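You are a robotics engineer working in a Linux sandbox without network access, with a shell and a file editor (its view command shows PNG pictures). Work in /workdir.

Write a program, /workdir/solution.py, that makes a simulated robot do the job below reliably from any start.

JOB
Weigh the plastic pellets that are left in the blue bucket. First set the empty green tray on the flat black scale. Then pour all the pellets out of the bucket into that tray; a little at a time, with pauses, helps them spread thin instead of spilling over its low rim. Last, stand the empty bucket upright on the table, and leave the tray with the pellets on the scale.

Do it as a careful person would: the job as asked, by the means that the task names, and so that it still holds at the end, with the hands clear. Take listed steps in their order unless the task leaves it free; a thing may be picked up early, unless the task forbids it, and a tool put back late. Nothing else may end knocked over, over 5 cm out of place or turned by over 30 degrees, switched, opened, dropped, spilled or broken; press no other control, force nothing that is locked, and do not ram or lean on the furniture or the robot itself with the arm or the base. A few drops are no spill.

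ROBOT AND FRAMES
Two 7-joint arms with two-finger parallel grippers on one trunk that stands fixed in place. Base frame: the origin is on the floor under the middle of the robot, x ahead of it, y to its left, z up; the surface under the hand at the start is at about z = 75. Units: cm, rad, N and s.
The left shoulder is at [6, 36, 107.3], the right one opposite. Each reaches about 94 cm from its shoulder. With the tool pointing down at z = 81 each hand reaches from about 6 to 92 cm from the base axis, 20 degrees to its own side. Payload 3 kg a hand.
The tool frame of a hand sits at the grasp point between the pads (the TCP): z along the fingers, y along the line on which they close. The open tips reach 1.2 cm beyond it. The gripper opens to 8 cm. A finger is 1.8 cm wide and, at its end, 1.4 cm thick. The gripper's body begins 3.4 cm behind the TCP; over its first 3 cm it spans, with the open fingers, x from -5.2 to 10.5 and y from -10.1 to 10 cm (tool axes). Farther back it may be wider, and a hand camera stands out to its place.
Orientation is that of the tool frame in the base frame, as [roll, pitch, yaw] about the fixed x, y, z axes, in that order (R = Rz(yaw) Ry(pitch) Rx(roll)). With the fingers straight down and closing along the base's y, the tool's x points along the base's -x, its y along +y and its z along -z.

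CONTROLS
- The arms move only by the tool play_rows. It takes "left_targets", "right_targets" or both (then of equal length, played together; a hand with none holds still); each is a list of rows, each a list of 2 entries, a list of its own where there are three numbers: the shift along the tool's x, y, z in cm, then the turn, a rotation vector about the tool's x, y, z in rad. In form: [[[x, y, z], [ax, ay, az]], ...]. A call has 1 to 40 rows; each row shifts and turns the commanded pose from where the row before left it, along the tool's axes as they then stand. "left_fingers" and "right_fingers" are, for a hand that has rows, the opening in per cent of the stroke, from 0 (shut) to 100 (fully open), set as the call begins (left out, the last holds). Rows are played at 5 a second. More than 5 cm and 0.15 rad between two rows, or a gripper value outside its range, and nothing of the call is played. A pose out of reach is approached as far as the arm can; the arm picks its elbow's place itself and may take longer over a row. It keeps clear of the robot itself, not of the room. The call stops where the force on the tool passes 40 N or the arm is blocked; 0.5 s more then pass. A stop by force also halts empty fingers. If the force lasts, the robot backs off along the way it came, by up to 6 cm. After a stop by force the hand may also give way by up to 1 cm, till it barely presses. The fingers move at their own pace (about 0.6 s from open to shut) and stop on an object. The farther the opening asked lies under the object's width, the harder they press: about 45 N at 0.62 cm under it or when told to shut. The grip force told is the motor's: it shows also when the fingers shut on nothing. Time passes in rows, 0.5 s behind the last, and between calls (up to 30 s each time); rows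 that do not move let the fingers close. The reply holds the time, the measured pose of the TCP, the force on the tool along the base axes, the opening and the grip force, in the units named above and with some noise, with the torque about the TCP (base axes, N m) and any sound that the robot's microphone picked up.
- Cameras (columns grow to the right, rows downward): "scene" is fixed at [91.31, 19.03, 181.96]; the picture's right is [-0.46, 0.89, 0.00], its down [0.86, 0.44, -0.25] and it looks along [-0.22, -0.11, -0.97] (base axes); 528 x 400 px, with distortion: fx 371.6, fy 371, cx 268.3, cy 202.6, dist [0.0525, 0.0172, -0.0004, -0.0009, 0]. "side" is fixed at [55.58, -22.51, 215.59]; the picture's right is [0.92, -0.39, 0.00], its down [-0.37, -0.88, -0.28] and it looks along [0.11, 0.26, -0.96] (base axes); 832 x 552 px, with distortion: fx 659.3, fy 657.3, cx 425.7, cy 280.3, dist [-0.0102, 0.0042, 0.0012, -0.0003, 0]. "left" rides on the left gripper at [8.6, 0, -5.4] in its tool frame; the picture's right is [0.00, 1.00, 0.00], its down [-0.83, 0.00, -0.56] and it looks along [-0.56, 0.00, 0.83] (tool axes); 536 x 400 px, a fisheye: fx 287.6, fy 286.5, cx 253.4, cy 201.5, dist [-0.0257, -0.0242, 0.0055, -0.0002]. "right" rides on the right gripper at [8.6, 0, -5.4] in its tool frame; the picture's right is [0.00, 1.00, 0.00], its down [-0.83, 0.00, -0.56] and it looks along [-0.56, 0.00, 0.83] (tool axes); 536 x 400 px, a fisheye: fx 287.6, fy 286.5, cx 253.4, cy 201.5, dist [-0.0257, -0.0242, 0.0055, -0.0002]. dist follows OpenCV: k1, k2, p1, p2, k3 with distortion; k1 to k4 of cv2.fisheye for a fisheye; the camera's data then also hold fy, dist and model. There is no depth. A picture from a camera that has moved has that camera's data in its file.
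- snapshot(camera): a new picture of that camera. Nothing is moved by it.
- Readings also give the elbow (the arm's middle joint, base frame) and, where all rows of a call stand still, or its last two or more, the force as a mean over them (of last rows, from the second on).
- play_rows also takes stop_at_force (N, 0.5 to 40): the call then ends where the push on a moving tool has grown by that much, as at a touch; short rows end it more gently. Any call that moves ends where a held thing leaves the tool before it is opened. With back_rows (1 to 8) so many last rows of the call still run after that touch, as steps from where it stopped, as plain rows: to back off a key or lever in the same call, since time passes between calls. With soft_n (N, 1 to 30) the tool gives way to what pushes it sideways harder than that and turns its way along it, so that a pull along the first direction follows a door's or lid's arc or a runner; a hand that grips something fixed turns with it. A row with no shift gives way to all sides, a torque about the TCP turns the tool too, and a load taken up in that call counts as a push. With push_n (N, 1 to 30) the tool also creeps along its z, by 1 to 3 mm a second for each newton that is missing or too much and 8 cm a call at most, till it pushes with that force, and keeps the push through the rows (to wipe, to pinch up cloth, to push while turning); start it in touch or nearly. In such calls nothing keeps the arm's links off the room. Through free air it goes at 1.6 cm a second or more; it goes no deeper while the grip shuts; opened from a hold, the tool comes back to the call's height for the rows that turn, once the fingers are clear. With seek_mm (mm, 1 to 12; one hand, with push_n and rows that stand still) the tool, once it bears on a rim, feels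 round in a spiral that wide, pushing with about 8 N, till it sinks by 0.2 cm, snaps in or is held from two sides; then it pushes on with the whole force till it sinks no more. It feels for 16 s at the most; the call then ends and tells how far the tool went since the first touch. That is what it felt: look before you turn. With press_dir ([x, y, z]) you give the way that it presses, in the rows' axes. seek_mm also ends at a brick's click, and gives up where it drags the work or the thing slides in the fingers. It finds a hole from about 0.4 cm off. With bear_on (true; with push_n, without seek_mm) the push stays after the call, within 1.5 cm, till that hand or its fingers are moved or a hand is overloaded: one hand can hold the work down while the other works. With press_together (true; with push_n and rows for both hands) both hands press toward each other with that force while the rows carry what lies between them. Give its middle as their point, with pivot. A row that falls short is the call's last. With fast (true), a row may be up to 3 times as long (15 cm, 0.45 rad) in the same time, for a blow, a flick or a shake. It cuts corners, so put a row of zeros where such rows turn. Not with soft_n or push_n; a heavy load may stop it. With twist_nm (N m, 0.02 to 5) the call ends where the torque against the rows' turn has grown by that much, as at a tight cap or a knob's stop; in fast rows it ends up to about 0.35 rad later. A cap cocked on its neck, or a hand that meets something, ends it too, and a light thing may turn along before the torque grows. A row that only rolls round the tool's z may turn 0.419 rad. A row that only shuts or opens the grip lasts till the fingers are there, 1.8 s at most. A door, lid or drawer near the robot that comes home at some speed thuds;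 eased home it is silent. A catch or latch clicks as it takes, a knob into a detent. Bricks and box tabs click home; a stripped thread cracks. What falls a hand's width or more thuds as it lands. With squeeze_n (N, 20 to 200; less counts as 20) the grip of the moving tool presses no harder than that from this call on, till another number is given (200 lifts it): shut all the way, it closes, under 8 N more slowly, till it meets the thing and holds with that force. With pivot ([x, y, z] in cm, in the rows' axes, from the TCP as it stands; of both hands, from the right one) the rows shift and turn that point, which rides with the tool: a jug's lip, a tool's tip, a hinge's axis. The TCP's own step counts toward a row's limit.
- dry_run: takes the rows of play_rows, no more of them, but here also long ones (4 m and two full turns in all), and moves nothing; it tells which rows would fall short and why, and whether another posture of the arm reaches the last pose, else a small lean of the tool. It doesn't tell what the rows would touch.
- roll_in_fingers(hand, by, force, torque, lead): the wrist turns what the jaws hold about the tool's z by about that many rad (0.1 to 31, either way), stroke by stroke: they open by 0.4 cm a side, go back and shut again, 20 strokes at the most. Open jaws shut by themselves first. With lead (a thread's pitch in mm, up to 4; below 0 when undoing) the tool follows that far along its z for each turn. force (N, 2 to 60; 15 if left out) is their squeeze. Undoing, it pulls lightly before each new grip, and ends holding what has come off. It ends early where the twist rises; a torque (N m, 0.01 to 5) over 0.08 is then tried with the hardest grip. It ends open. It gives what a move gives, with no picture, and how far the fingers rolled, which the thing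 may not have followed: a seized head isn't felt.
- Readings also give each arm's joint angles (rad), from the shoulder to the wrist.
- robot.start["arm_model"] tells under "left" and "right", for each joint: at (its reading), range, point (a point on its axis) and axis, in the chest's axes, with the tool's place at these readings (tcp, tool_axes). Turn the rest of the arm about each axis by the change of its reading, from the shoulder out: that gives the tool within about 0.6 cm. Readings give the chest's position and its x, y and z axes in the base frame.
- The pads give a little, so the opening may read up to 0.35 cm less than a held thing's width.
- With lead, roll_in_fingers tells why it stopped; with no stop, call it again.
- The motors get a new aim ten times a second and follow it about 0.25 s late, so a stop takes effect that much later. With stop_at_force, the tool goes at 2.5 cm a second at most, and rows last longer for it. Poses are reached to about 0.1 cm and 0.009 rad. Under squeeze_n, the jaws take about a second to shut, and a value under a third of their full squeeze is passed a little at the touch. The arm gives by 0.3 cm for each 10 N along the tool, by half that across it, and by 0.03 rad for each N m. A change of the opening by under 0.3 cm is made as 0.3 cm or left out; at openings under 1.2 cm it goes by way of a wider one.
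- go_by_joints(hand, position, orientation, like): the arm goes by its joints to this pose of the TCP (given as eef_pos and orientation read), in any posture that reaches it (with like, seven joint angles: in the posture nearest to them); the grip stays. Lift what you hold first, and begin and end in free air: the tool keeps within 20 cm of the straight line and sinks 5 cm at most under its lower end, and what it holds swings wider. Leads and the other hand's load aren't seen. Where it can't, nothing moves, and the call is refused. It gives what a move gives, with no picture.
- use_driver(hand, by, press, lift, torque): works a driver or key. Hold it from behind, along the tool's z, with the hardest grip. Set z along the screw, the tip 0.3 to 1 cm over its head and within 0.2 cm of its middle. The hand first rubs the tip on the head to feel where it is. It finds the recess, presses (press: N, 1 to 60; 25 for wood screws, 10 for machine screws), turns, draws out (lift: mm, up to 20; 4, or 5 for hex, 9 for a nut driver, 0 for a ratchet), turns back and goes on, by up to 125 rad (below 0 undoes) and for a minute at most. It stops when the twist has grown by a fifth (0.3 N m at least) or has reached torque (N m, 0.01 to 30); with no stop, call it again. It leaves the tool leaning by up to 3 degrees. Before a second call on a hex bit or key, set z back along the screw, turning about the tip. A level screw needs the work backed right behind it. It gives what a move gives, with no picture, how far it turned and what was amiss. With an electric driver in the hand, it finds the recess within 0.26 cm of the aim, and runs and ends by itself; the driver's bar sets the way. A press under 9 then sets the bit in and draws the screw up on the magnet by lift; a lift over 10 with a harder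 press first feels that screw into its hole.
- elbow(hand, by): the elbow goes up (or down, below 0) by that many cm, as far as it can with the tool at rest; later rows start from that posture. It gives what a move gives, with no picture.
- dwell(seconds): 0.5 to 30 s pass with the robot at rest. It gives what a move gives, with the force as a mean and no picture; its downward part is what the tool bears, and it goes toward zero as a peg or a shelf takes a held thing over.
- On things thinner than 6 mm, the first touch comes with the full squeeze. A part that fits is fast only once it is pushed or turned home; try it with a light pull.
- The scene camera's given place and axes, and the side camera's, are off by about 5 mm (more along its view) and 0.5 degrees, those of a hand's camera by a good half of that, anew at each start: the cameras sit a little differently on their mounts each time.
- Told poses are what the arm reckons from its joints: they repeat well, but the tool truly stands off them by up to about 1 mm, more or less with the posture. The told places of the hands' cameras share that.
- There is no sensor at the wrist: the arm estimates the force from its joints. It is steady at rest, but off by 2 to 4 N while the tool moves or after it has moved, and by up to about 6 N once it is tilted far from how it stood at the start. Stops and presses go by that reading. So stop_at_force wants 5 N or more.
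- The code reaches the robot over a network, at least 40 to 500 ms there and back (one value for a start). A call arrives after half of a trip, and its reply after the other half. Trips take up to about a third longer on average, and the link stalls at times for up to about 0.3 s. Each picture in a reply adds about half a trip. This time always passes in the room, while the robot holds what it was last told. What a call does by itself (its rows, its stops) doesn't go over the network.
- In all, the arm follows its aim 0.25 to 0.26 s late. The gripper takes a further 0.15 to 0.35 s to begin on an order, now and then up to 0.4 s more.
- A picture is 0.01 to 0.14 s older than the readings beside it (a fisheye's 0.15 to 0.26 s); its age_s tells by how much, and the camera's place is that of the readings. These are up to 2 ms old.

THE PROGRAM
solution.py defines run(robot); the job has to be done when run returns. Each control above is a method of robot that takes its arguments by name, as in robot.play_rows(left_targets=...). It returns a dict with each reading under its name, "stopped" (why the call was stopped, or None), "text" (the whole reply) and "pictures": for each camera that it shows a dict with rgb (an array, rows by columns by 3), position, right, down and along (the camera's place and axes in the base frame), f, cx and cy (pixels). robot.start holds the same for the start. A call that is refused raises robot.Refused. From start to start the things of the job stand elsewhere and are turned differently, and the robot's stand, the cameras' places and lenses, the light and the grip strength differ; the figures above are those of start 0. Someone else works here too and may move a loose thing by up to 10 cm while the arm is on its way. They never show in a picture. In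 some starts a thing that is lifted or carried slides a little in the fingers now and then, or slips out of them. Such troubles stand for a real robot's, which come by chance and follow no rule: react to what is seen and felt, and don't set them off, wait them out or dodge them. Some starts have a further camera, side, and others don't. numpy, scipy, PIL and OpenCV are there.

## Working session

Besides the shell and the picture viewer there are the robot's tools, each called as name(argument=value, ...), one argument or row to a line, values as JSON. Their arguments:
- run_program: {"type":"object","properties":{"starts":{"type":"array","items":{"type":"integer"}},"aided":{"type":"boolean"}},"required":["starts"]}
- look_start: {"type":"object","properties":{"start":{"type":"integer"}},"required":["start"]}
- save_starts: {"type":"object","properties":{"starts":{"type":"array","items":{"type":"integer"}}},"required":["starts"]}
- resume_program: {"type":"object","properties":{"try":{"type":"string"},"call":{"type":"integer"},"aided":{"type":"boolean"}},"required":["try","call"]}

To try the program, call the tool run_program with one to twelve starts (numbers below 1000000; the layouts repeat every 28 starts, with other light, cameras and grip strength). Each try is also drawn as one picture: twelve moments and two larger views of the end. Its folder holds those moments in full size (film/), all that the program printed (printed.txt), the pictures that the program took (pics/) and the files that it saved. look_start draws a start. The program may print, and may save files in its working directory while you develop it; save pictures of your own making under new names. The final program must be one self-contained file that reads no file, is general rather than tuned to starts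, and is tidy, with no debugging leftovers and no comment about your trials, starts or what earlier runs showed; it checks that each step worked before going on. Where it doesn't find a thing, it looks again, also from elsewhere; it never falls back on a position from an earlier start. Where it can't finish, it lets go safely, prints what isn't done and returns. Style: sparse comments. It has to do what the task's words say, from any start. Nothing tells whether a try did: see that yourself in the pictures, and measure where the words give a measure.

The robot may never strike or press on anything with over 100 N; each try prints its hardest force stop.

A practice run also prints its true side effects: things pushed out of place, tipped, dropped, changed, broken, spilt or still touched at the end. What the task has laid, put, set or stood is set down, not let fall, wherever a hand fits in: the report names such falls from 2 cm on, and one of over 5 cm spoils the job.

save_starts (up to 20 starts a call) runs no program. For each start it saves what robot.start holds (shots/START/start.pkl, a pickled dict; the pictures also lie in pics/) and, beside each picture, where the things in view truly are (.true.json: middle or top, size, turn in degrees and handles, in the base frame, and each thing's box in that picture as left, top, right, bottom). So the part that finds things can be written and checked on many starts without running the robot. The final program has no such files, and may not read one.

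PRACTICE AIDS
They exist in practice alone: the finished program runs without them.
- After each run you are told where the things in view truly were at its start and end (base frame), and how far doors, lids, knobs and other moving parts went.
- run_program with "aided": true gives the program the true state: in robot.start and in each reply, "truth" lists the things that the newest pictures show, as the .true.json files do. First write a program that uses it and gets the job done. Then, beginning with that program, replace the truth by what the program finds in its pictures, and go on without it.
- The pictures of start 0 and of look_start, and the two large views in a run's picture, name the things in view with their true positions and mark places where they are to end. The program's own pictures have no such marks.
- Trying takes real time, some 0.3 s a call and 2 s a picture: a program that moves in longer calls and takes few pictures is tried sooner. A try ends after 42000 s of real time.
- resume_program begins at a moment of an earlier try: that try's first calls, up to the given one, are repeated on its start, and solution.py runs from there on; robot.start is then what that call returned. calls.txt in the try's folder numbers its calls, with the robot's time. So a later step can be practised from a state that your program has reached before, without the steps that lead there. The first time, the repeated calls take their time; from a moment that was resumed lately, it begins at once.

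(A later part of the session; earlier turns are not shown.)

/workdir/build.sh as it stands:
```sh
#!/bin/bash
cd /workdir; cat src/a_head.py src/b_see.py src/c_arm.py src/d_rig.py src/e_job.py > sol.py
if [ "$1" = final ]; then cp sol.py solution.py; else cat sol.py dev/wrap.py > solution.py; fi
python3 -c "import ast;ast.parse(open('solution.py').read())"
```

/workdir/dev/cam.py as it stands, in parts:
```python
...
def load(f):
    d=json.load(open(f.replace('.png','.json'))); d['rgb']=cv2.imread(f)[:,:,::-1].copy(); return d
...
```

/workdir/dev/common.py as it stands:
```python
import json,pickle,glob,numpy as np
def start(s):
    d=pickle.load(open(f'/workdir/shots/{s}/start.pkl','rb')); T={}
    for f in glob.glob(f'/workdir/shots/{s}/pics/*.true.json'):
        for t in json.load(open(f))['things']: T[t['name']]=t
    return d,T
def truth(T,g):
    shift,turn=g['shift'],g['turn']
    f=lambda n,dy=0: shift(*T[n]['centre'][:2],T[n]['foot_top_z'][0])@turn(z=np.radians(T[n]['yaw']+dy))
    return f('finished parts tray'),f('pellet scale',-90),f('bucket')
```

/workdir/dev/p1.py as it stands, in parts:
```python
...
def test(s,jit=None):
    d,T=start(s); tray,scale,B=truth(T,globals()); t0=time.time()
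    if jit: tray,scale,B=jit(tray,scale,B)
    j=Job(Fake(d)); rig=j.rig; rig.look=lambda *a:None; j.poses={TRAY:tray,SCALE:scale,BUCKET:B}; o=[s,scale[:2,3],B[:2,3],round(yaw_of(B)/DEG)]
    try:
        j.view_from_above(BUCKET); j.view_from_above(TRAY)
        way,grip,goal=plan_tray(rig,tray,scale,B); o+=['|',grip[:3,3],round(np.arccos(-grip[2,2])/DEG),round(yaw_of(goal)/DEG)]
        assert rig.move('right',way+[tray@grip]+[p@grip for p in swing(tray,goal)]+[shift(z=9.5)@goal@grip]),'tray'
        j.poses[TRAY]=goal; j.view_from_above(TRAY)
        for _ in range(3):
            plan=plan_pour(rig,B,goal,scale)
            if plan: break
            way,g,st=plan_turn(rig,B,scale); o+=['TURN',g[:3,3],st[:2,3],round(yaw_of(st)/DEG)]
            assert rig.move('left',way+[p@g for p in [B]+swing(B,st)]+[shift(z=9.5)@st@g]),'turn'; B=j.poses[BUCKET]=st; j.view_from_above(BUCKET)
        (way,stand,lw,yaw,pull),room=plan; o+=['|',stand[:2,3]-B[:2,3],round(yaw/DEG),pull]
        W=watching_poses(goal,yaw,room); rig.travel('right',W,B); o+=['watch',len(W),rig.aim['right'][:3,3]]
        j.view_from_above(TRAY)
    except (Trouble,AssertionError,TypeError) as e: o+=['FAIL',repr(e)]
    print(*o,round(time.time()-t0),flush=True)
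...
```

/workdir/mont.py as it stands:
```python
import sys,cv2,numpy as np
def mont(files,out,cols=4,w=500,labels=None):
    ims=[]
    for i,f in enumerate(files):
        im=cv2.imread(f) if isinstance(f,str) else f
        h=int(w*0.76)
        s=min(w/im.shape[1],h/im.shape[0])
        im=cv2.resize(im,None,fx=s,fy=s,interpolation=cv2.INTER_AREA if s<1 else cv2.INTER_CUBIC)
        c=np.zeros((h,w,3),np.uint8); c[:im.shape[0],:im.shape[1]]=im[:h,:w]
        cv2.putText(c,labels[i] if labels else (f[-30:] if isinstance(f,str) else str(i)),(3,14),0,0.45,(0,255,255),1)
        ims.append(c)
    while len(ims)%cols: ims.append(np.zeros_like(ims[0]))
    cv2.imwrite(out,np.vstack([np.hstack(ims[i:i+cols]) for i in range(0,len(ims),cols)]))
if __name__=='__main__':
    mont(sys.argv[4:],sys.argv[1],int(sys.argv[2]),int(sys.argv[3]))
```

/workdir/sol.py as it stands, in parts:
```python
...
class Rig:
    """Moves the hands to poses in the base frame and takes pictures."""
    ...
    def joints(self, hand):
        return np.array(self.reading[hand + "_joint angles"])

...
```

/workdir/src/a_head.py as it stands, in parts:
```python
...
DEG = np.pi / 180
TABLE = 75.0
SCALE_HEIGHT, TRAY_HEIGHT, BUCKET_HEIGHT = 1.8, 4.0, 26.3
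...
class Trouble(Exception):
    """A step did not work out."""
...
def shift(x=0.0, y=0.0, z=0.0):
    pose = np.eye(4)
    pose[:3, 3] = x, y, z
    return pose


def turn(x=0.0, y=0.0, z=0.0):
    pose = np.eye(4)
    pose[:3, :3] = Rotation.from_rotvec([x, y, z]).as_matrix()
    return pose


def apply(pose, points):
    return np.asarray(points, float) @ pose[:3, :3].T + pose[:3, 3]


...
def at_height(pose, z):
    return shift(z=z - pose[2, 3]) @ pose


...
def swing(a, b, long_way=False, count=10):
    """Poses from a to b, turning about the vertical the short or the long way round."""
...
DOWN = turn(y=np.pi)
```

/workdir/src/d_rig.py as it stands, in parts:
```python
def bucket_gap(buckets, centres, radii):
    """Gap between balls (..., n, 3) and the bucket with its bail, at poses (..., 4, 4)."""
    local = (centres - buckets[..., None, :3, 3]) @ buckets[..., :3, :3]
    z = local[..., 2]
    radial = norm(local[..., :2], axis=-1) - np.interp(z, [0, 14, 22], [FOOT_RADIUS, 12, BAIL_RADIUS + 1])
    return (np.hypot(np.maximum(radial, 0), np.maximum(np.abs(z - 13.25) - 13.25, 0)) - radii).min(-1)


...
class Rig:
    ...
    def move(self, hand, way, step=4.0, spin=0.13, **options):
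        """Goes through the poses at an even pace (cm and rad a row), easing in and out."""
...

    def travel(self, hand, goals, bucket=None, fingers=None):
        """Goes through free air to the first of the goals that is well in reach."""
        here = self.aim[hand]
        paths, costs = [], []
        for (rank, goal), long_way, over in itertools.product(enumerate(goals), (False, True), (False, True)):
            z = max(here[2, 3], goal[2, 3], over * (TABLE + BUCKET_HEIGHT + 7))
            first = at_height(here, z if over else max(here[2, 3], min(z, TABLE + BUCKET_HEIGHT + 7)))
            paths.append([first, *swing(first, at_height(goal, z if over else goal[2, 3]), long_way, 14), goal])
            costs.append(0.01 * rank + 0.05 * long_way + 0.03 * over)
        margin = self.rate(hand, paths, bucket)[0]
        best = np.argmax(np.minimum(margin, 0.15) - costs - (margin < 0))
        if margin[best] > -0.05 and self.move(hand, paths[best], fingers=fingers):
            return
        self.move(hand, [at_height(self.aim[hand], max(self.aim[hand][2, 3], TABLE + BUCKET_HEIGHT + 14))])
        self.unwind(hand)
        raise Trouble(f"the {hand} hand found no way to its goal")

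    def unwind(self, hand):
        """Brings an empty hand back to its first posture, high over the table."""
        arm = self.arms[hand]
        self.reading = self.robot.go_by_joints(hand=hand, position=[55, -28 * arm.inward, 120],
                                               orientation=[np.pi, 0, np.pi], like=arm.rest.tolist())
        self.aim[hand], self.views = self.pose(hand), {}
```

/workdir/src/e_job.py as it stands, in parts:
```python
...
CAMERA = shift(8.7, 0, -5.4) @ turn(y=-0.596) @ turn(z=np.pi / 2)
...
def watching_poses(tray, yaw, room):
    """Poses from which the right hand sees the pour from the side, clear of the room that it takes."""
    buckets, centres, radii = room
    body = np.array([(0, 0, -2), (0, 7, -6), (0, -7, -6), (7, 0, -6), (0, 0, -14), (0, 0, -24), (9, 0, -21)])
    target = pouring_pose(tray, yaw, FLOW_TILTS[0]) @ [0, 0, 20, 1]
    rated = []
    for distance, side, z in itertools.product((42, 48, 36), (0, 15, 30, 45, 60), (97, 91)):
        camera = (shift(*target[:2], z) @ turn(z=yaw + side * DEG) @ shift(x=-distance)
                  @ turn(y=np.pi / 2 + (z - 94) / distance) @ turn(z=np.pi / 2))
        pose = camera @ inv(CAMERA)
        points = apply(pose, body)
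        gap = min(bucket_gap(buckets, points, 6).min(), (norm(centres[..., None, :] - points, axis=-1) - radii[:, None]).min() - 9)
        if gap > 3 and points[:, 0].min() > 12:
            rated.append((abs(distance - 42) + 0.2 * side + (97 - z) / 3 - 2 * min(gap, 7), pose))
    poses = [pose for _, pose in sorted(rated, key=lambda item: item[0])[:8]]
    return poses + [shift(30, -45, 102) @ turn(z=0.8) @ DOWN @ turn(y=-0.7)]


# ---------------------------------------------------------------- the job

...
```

```bash
cd /workdir && R=runs/009_start0/pics; python3 mont.py v/a.png 3 600 $R/039_left.png $R/044_left.png $R/140_left.png $R/084_right.png $R/120_right.png $R/144_right.png; cat runs/009_start0/log.txt | cut -c1-190 | sed -n '8,30p;108,122p'
```

```text
8 snapshot {'camera': 'right'} 10.9
9 play_rows {'right_targets': 12, 'stop_at_force': 7} 15.7 [73.26, -30.02, 77.14] [-2.3, -1.9, 3.3] [0.26, -0.27, 0.13] 4.0 0.0 [0.086, 0.812, 0.003, 1.667, -0.005, 0.663, 0.093]
10 play_rows {'right_targets': 1, 'right_fingers': 0} 17.0 [73.27, -30.02, 77.15] [-2.1, -1.9, 3.3] [0.24, -0.33, 0.13] 0.3 45.5 [0.086, 0.812, 0.003, 1.667, -0.007, 0.663, 0.093]
11 dwell {'seconds': 0.5} 18.1
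12 play_rows {'right_targets': 5} 19.8 [73.26, -30.02, 80.46] [-3.2, -0.5, -0.8] [0.2, -0.39, -0.06] 0.3 44.9 [0.086, 0.744, 0.003, 1.689, -0.007, 0.709, 0.094]
13 dwell {'seconds': 0.5} 21.0
14 snapshot {'camera': 'right'} 21.0
15 snapshot {'camera': 'left'} 21.0
16 snapshot {'camera': 'scene'} 21.0
17 play_rows {'right_targets': 16} 25.7 [71.99, 3.35, 81.18] [-0.9, -2.2, 1.2] [0.3, -0.13, 0.07] 0.3 44.7 [0.531, 1.051, 0.023, 1.091, -0.063, 1.012, 0.572]
18 dwell {'seconds': 0.5} 26.9
19 snapshot {'camera': 'right'} 26.9
20 snapshot {'camera': 'left'} 26.9
21 snapshot {'camera': 'scene'} 26.9
22 play_rows {'right_targets': 9, 'stop_at_force': 8} 30.3 [71.94, 3.47, 79.44] [-2.8, -1.8, 5.1] [0.72, -0.09, 0.05] 0.3 45.2 [0.539, 1.063, 0.014, 1.124, -0.073, 0.941, 0.585]
23 play_rows {'right_targets': 1, 'right_fingers': 30} 31.6 [71.92, 3.46, 79.29] [-3.3, -0.3, 0.8] [0.04, -0.34, -0.01] 2.4 0.2 [0.548, 1.066, 0.003, 1.122, -0.084, 0.941, 0.597]
24 dwell {'seconds': 0.5} 32.7
25 play_rows {'right_targets': 6} 34.6 [71.91, 3.41, 88.78] [-3.5, -2.4, 1.1] [0.24, -0.34, -0.07] 2.4 0.1 [0.548, 0.908, 0.007, 1.157, -0.08, 1.065, 0.586]
26 play_rows {'right_targets': 6, 'right_fingers': 100} 36.5 [68.0, 4.28, 98.63] [-0.6, -1.2, 2.1] [0.25, -0.03, 0.03] 7.96 0.1 [0.546, 0.693, 0.042, 1.271, -0.031, 1.182, 0.588]
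27 dwell {'seconds': 0.5} 37.7
28 snapshot {'camera': 'right'} 37.7
29 snapshot {'camera': 'left'} 37.7
30 snapshot {'camera': 'scene'} 37.7
108 play_rows {'left_targets': 10} 144.9 [71.61, 27.79, 103.56] [1.1, -0.5, -3.0] [0.86, -0.17, -0.18] 2.76 45.3 [-0.63, 1.045, 0.59, 1.566, 1.559, 1.915, -0.785]
109 play_rows {'left_targets': 38} 153.5 [74.4, 21.06, 107.29] [-0.9, 0.6, -3.6] [-0.5, -0.13, 0.12] 2.76 45.1 [0.129, 0.485, 0.129, 1.389, -0.119, 1.265, 0.267]
110 dwell {'seconds': 0.5} 154.7
111 snapshot {'camera': 'right'} 154.7
112 snapshot {'camera': 'scene'} 154.7
113 snapshot {'camera': 'side'} 154.7
114 play_rows {'left_targets': 9} 158.1 [74.78, 21.09, 100.79] [0.0, 1.7, -3.6] [-0.71, -0.06, 0.06] 2.76 45.1 [0.175, 0.564, 0.099, 1.426, -0.222, 1.199, 0.319]
115 play_rows {'left_targets': 10, 'stop_at_force': 8} 160.7 [74.85, 20.99, 98.59] [2.0, -0.6, -1.2] [-0.39, 0.2, 0.16] 2.76 45.8 [0.178, 0.586, 0.096, 1.445, -0.227, 1.159, 0.328]
116 play_rows {'left_targets': 1, 'left_fingers': 90} 162.4 [74.83, 21.08, 98.56] [0.4, 0.2, 0.8] [-0.13, 0.0, 0.0] 7.2 0.1 [0.175, 0.585, 0.096, 1.449, -0.225, 1.155, 0.325]
117 dwell {'seconds': 0.5} 163.6
118 play_rows {'left_targets': 6} 165.4 [74.8, 21.05, 108.04] [-0.7, -1.2, -0.1] [0.12, -0.1, -0.01] 7.2 0.0 [0.182, 0.531, 0.099, 1.293, -0.206, 1.363, 0.288]
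119 play_rows {'left_targets': 8, 'left_fingers': 100} 167.8 [71.44, 34.9, 121.98] [2.0, 0.1, -0.5] [-0.13, 0.1, 0.05] 8.0 0.2 [-0.033, 0.335, 0.065, 1.237, -0.019, 1.566, 0.024]
120 dwell {'seconds': 0.5} 168.9
121 snapshot {'camera': 'left'} 168.9
122 play_rows {'right_targets': 14, 'right_fingers': 100} 173.3 [68.57, 4.28, 98.58] [-1.6, -2.5, 3.0] [0.28, -0.16, 0.0] 7.96 0.0 [1.025, 0.836, -0.707, 1.216, 0.531, 1.269, 0.326]
```

View /workdir/v/a.png

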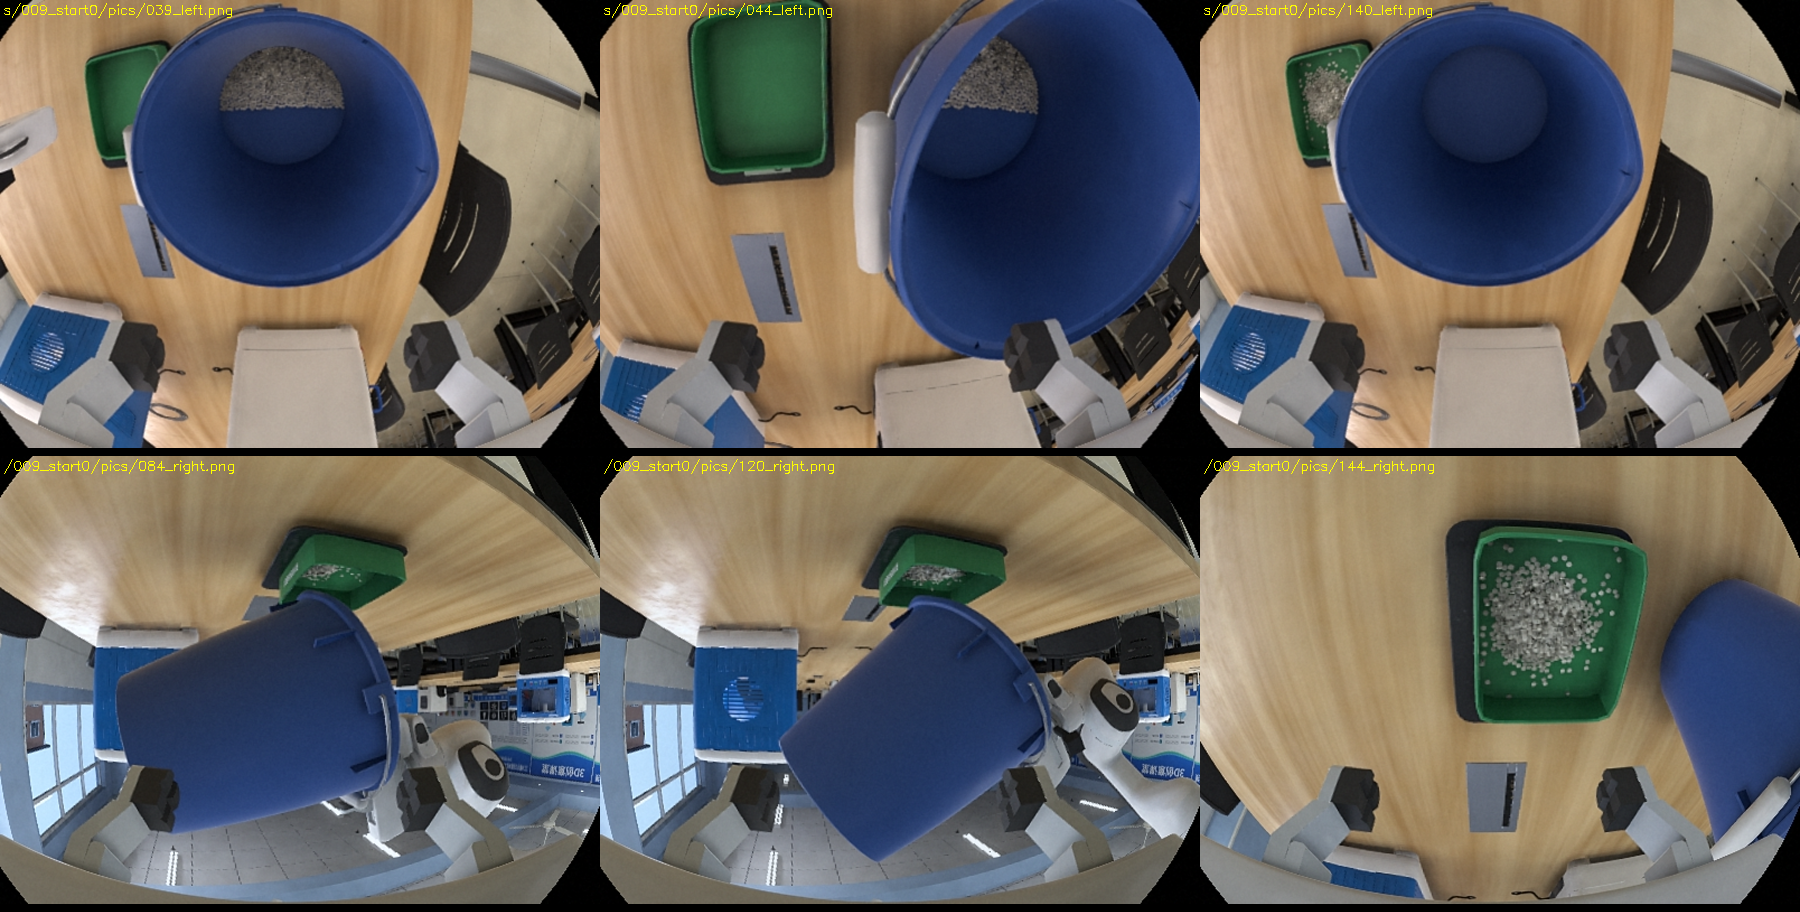

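```bash
cd /workdir && cat > dev/p2.py <<'E'
import sys; sys.path.insert(0,'dev'); sys.path.insert(0,'.')
import p1,sol
from sol import *
old=Rig.travel
def tr(self,hand,goals,bucket=None,fingers=None):
    r0=self.rate
    def rate(*a,**k):
        r=r0(*a,**k); print(hand,'from',self.aim[hand][:3,3],np.round(self.joints(hand),2).tolist()); 
        m=r[0].reshape(len(goals),-1)
        for g,x in zip(goals,m): print('   ',g[:3,3],g[:3,2],np.round(x,2).tolist())
        return r
    self.rate=rate
    try: return old(self,hand,goals,bucket,fingers)
    finally: self.rate=r0
Rig.travel=tr
for s in sys.argv[1:]: p1.test(int(s))
E
python3 dev/p2.py 18 23; python3 -c "
import pickle;d=pickle.load(open('shots/0/start.pkl','rb'));print(d['arm_model']['right']['range'])"
```

```text
left from [ 55.1  20.4 108.7] [0.19, -0.11, 0.11, 2.15, 0.01, 1.1, 0.3]
    [ 61.7  30.  122.1] [ 0.  0. -1.] [0.88, 1.14, -2.51, -2.48]
    [ 62.2  30.  119.5] [ 0.1  0.  -1. ] [0.88, 1.11, -2.63, -2.65]
    [ 56.8  30.  119.9] [ 0.2  0.  -1. ] [0.87, 0.89, -2.53, -2.23]
    [ 51.   30.  119.9] [ 0.3  0.  -0.9] [0.66, 0.66, -1.9, -1.88]
right from [ 52.1 -24.6 112.5] [0.11, -0.26, 0.12, 2.21, 0.03, 1.19, 0.21]
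    [ 59.7 -28.   98.6] [ 0.  0. -1.] [0.81, 0.83, -3.84, -2.65]
    [ 59.7 -34.  100.6] [ 0.  0. -1.] [0.81, 0.83, -3.39, -2.79]
    [ 52.6 -28.  100.4] [ 0.2  0.  -1. ] [0.48, 0.48, -3.41, -3.06]
    [ 47.  -34.  101.9] [ 0.3  0.  -0.9] [0.21, 0.21, -3.3, -3.3]
right from [51.7 -3.4 88.5] [0.6, 0.31, 0.02, 2.18, -0.01, 0.65, 0.85]
    [49.9 -2.7 98.6] [ 0.  0. -1.] [0.87, 0.87, -3.83, -3.07]
    [ 49.9  -8.7 100.6] [ 0.  0. -1.] [0.78, 0.78, -3.35, -2.92]
    [ 42.8  -2.7 100.4] [ 0.2  0.  -1. ] [0.59, 0.59, -3.45, -3.05]
    [ 37.3  -8.7 101.9] [ 0.3  0.  -0.9] [0.29, 0.29, -3.43, -2.61]
right from [49.9 -2.7 98.6] [0.6, 0.11, 0.05, 2.16, -0.01, 0.87, 0.65]
    [ 30.4 -27.3 100.5] [ 0.6  0.6 -0.6] [-0.4, -0.98, -1.83, -1.87]
    [ 29.9 -27.7  95.8] [ 0.6  0.6 -0.5] [-0.53, -1.52, -1.68, -1.57]
    [ 37.1 -32.5 100.5] [ 0.4  0.7 -0.6] [-0.99, -0.09, -1.93, -1.72]
    [ 36.8 -33.   95.8] [ 0.4  0.7 -0.5] [0.0, -1.3, -1.79, -1.62]
    [ 34.  -37.7 100.6] [ 0.4  0.7 -0.6] [-0.21, -0.11, -1.42, -1.42]
    [ 33.8 -38.1  95.7] [ 0.4  0.7 -0.5] [-0.09, -1.22, -1.36, -1.37]
    [ 34.1 -23.5  95.9] [ 0.6  0.6 -0.5] [-0.61, -0.4, -2.08, -1.97]
    [ 34.6 -23.  100.4] [ 0.6  0.6 -0.6] [0.0, -0.49, -2.3, -2.26]
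    [ 30. -45. 102.] [ 0.4  0.5 -0.8] [-0.26, -0.1, -1.65, -1.65]
right from [ 36.8 -33.   95.8] [1.24, -0.64, -1.98, 2.75, -2.27, -0.58, 0.51]
    [49.9 -2.7 98.6] [ 0.  0. -1.] [-1.83, -2.25, -2.25, -3.95]
    [ 49.9  -8.7 100.6] [ 0.  0. -1.] [-1.77, -2.13, -2.3, -3.88]
    [ 42.8  -2.7 100.4] [ 0.2  0.  -1. ] [-1.52, -1.85, -3.99, -3.52]
    [ 37.3  -8.7 101.9] [ 0.3  0.  -0.9] [-1.17, -1.49, -3.91, -3.33]
18 [55.   2.9] [65. 30.] 0 | [ 0.  -6.8  2.2] 0 -13 | [0. 0.] 0 0 watch 9 [ 36.8 -33.   95.8] FAIL Trouble('joints') 1
left from [ 52.8  22.6 116.7] [0.12, -0.24, 0.14, 2.08, 0.04, 1.3, 0.25]
    [ 47.   28.  122.1] [ 0.  0. -1.] [0.9, 0.9, -1.66, -1.64]
    [ 47.5  28.  119.5] [ 0.1  0.  -1. ] [0.76, 0.76, -1.82, -1.82]
    [ 42.1  28.  119.9] [ 0.2  0.  -1. ] [0.54, 0.54, -1.69, -1.69]
    [ 36.3  28.  119.9] [ 0.3  0.  -0.9] [0.38, 0.38, -1.2, -1.2]
right from [ 60.1 -23.6 112.2] [0.14, -0.01, 0.09, 1.95, -0.0, 1.2, 0.22]
    [ 59.7 -23.5  98.6] [ 0.  0. -1.] [0.87, 0.87, -3.69, -3.39]
    [ 59.7 -29.5 100.6] [ 0.  0. -1.] [0.86, 0.86, -3.35, -3.32]
    [ 52.6 -23.5 100.4] [ 0.2  0.  -1. ] [0.51, 0.51, -3.18, -3.12]
    [ 47.  -29.5 101.9] [ 0.3  0.  -0.9] [0.22, 0.22, -2.89, -2.95]
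right from [48.1 -9.5 88.5] [0.46, 0.16, 0.1, 2.41, -0.03, 0.57, 0.53]
    [44.4 -8.1 98.6] [ 0.  0. -1.] [0.61, 0.61, -2.55, -2.55]
    [ 44.4 -14.1 100.6] [ 0.  0. -1.] [0.53, 0.53, -2.58, -2.59]
    [ 37.3  -8.1 100.4] [ 0.2  0.  -1. ] [0.35, 0.35, -1.97, -2.13]
    [ 31.7 -14.1 101.9] [ 0.3  0.  -0.9] [0.07, 0.07, -1.55, -1.55]
right from [44.4 -8.1 98.6] [0.49, -0.1, 0.14, 2.42, 0.02, 0.82, 0.61]
    [ 27.  -36.  100.5] [ 0.5  0.6 -0.6] [-0.87, -0.79, -1.28, -1.28]
    [ 26.6 -36.5  95.8] [ 0.5  0.7 -0.5] [-0.55, -1.43, -1.14, -1.08]
    [ 30. -45. 102.] [ 0.4  0.5 -0.8] [-0.29, -0.1, -1.65, -1.66]
23 [45.9 -2.8] [50.3 28. ] 7 | [ 0.  -6.8  2.2] 0 3 | [0. 0.] -7 0 FAIL Trouble('joints') 2
[[-2.86234, 2.86234], [-1.72788, 1.72788], [-2.86234, 2.86234], [0.10472, 3.03687], [-2.86234, 2.86234], [-0.57596, 3.12414], [-3.64774, 2.07694]]
```

```bash
cd /workdir && python3 - <<'E'
import re
s=open('src/d_rig.py').read()
a=s.index("    def travel(self"); b=s.index("    def unwind(self")
s=s[:a]+'''    def route(self, hand, goals, bucket):
        """A way through free air to the first of the goals that is well in reach, or None."""
        here, high = self.aim[hand], TABLE + BUCKET_HEIGHT + 7
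        paths, costs = [], []
        for (rank, goal), long_way, over in itertools.product(enumerate(goals), (False, True), (False, True)):
            z = max(here[2, 3], goal[2, 3], over * high)
            first = at_height(here, z if over else max(here[2, 3], min(z, high)))
            paths.append([first, *swing(first, at_height(goal, z if over else goal[2, 3]), long_way, 14), goal])
            costs.append(0.1 * rank / len(goals) + 0.05 * long_way + 0.03 * over)
        margin = self.rate(hand, paths, bucket)[0]
        best = np.argmax(np.minimum(margin, 0.2) - costs - (margin < 0))
        return paths[best] if margin[best] > -0.05 else None

    def travel(self, hand, goals, bucket=None, fingers=None):
        """Takes an empty hand to one of the goals, by way of its first posture if need be."""
        for _ in range(2):
            way = self.route(hand, goals, bucket)
            if way and self.move(hand, way, fingers=fingers):
                return
            self.move(hand, [at_height(self.aim[hand], max(self.aim[hand][2, 3], TABLE + BUCKET_HEIGHT + 14))])
            self.unwind(hand)
        raise Trouble(f"the {hand} hand found no way to its goal")

'''+s[b:]
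open('src/d_rig.py','w').write(s)
s=open('src/e_job.py').read()
a=s.index("    rated = []\n    for distance, side"); b=s.index("# ---------------------------------------------------------------- the job")
s=s[:a]+'''    rated = []
    for distance, side, z in itertools.product((30, 36, 42, 48), (0, 15, 30, 45, 60), (92, 97, 104, 112, 120)):
        camera = (shift(*target[:2], z) @ turn(z=yaw + side * DEG) @ shift(x=-distance) @ turn(z=-side * DEG / 3)
                  @ turn(y=np.pi / 2 + np.arctan2(z - 90, distance)) @ turn(z=np.pi / 2))
        pose = camera @ inv(CAMERA)
        points = apply(pose, body)
        gap = min(bucket_gap(buckets, points, 6).min(), (norm(centres[..., None, :] - points, axis=-1) - radii[:, None]).min() - 9)
        if gap > 3 and points[:, 0].min() > 12:
            rated.append((abs(distance - 42) + 0.2 * side + abs(97 - z) / 3 - 2 * min(gap, 7), pose))
    return [pose for _, pose in sorted(rated, key=lambda item: item[0])] + [shift(35, -48, 112) @ turn(z=0.8) @ DOWN]


'''+s[b:]
open('src/e_job.py','w').write(s)
E
sed -i "s/o+=\['watch',len(W),rig.aim\['right'\]\[:3,3\]\]/o+=['watch',len(W),rig.aim['right'][:3,3],rig.aim['right'][:3,2],rig.joints('right')]/" dev/p1.py
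./build.sh; (python3 dev/p1.py 0 > /tmp/p0 & python3 dev/p1.py 1 > /tmp/p1; wait); cat /tmp/p0 /tmp/p1 | sort -n
```

```text
0 [73.1  9.5] [75. 35.] 0 | [ 0.  -6.8  2.2] 0 1 | [0. 0.] 0 0 watch 69 [ 39.5   1.7 105. ] [ 0.6  0.  -0.8] [ 0.8 -0.2  0.1  2.5 -0.9  0.6  1.6] 1
1 [75. -2.] [63.3 29.9] 85 | [ 0.  -6.8  2.2] 0 0 | [0. 0.] 7 0 watch 73 [ 42.7 -13.8 111.4] [ 0.5  0.1 -0.9] [ 0.5 -0.6  0.1  2.7 -0.2  0.6  0.6] 1
2 [65.7  3. ] [75. 30.] 0 | [ 0.  -6.8  2.2] 0 -17 | [0. 0.] 0 0 watch 59 [ 32.2  -4.2 105. ] [ 0.6  0.  -0.8] [ 0.6 -0.6  0.4  2.8 -0.6  0.6  1.4] 1
3 [70. -7.] [58.7 20. ] -85 | [ 0.  -6.8  2.2] 0 0 | [0. 0.] 0 0 watch 58 [ 37.5 -23.8 118. ] [ 0.3  0.1 -0.9] [ 0.4 -0.9  0.   2.7 -0.1  1.1  0.2] 1
4 [62.   1.3] [75. 30.] 0 | [ 0.  -6.8  2.2] 0 89 | [0. 0.] 0 0 watch 56 [ 30.3  -4.6 111.4] [ 0.5  0.  -0.9] [ 0.5 -0.7  0.5  2.7 -0.1  0.8  1. ] 1
5 [80.8  2.7] [65. 30.] 0 | [-2.5 -6.8  2.4] 8 -25 | [0. 0.] 22 8 watch 73 [ 55.7 -17.5  99.6] [ 0.7  0.3 -0.7] [ 0.8  0.  -0.5  2.7 -0.2 -0.4  0.1] 2
6 [52.4  1.1] [70. 30.] 0 | [ 0.  -6.8  2.2] 0 35 | [0. 0.] 0 0 watch 35 [ 27.7  -5.6 117.2] [ 0.3 -0.  -1. ] [ 0.5 -0.8  0.4  2.5  0.1  1.2  0.9] 1
7 [78.6 13.4] [53.9 44.4] 160 | [-8.8 -2.5  2.2] 0 2 TURN [  0.  -14.1  23.7] [57.9 44.4] 0 | [0. 0.] 7 0 watch 67 [ 48.7  -7.3 105. ] [ 0.6  0.2 -0.8] [ 0.6 -0.2 -0.1  2.6 -0.8  0.2  1. ] 5
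8 [59.3  7.6] [70. 35.] 0 | [ 0.  -6.8  2.2] 0 4 | [0. 0.] 0 0 watch 53 [ 29.1   0.  118. ] [ 0.3 -0.  -0.9] [ 0.7 -0.6  0.3  2.4 -0.1  1.1  1.1] 1
9 [77.9  1.3] [59.1 28.1] 4 | [ 0.  -6.8  2.2] 0 -13 | [0. 0.] 15 8 watch 64 [ 54.3 -23.4  99.6] [ 0.7  0.3 -0.7] [ 0.5 -0.1 -0.1  2.5  2.2  0.  -2.3] 2
10 [55.5  1.9] [70. 35.] 0 | [ 0.  -6.8  2.2] 0 106 | [0. 0.] 0 0 watch 37 [ 29.2  -4.1 110.7] [ 0.4 -0.  -0.9] [ 0.5 -0.7  0.5  2.7  0.   0.9  1. ] 1
11 [59.9  5.5] [62.4 46.4] -6 | [ 0.  -6.8  2.2] 0 70 | [0. 0.] 0 0 watch 53 [ 28.5  -0.5 118. ] [ 0.3 -0.  -0.9] [ 0.7 -0.6  0.4  2.4 -0.1  1.1  1. ] 1
12 [77.8  1.7] [65. 30.] 0 | [ 0.  -6.8  2.2] 0 -13 | [0. 0.] 15 8 watch 71 [ 50.8 -14.4 105. ] [ 0.6  0.2 -0.8] [ 0.3 -0.3  0.1  2.7 -0.6  0.1  0.7] 1
13 [70. -2.] [57.6 25.4] 174 | [ 0.  -6.8  2.2] 0 0 | [0. 0.] 0 8 watch 52 [ 37.5 -18.8 118. ] [ 0.3  0.1 -0.9] [ 0.4 -0.9  0.1  2.6 -0.1  1.   0.4] 2
14 [82.   6.6] [70. 35.] 0 | [-8.8  2.5  2.8] 20 95 | [0. 0.] 15 8 watch 71 [ 53.1  -7.3 105. ] [ 0.6  0.2 -0.8] [ 0.3 -0.1  0.2  2.5 -0.7  0.2  0.9] 2
15 [50.3 -0.9] [70. 30.] 0 | [ 0.  -6.8  2.2] 0 92 | [0. 0.] 0 0 watch 24 [ 29.2 -31.5 118. ] [ 0.3  0.2 -0.9] [ 0.3 -1.3 -0.1  2.8 -0.   1.3 -0.3] 1
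16 [66.1 -2.9] [70. 25.] 0 | [0.  6.8 2.2] 0 93 | [0. 0.] 0 0 watch 63 [ 34.2  -8.8 111.4] [ 0.5  0.  -0.9] [ 0.4 -0.8  0.4  2.7 -0.1  0.8  0.8] 1
17 [68.2  8.2] [56.6 37.1] -170 | [0.  6.8 2.2] 0 90 | [4. 0.] 0 0 watch 54 [ 37.7  -6.8 105. ] [ 0.6  0.1 -0.8] [ 0.4 -0.5  0.4  2.8 -0.5  0.3  1.1] 2
18 [55.   2.9] [65. 30.] 0 | [ 0.  -6.8  2.2] 0 -13 | [0. 0.] 0 0 watch 31 [ 27.1  -4.4 117.2] [ 0.3  0.  -1. ] [ 0.7 -0.7  0.3  2.5 -0.1  1.2  1. ] 1
19 [68.9  7.6] [65. 35.] 0 | [0.  6.8 2.2] 0 96 | [0. 0.] 0 0 watch 63 [ 36.9   1.7 105. ] [ 0.6  0.  -0.8] [ 0.6 -0.3  0.4  2.5 -0.8  0.6  1.6] 1
20 [82.5  7.2] [75. 35.] 0 | [-2.5 -6.8  2.4] 8 -26 | [0. 0.] 15 8 watch 72 [ 55.5 -16.3  99.6] [ 0.7  0.3 -0.7] [ 0.6  0.  -0.3  2.7 -0.3 -0.4  0.2] 2
21 [53.8  0.3] [57.3 30.2] -172 | [ 0.  -6.8  2.2] 0 1 | [0. 0.] 0 0 watch 27 [ 26.9 -15.1 117.2] [ 0.3  0.  -1. ] [ 0.7 -1.   0.2  2.7 -0.   1.2  0.6] 2
22 [72.8 10.3] [39.1 24.6] -84 | [ 0.  -6.8  2.2] 0 -2 TURN [11.3  6.5 23.7] [48.1 29.6] 0 | [0. 0.] 0 0 watch 38 [ 50.1 -22.  105. ] [ 0.5  0.3 -0.8] [ 0.6 -0.4 -0.3  2.8  0.2  0.1 -0.4] 3
23 [45.9 -2.8] [50.3 28. ] 7 | [ 0.  -6.8  2.2] 0 3 | [0. 0.] -7 0 watch 9 [ 29.6 -38.3 118. ] [ 0.3  0.2 -0.9] [ 0.4 -1.4 -0.4  2.8 -0.2  1.4 -0.3] 2
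24 [86.6  0.8] [70. 30.] 0 | [-8.8  2.5  2.8] 20 88 | [0. 0.] 38 16 watch 74 [ 65.8 -26.7  99.6] [ 0.6  0.4 -0.7] [-1.2  0.5  1.3  2.4  0.3 -0.1 -1. ] 2
25 [70. -7.] [53.2 36.7] -9 | [ 0.  -6.8  2.2] 0 0 | [0. 0.] 0 0 watch 66 [ 36.4 -14.7 111.4] [ 0.5 -0.  -0.9] [ 0.5 -0.8  0.2  2.8 -0.2  0.8  0.8] 2
26 [72.1  1.5] [59.6 32.3] 92 | [ 0.  -6.8  2.2] 0 -12 | [0. 0.] 0 0 watch 66 [ 38.5  -5.8 105. ] [ 0.6  0.  -0.8] [ 0.6 -0.5  0.3  2.7 -0.8  0.5  1.4] 2
27 [53.8  1. ] [65. 30.] 0 | [ 0.  -6.8  2.2] 0 9 | [0. 0.] 0 0 watch 39 [ 29.7  -6.4 110.7] [ 0.4 -0.  -0.9] [ 0.6 -0.7  0.4  2.7 -0.1  0.9  1. ] 1
```

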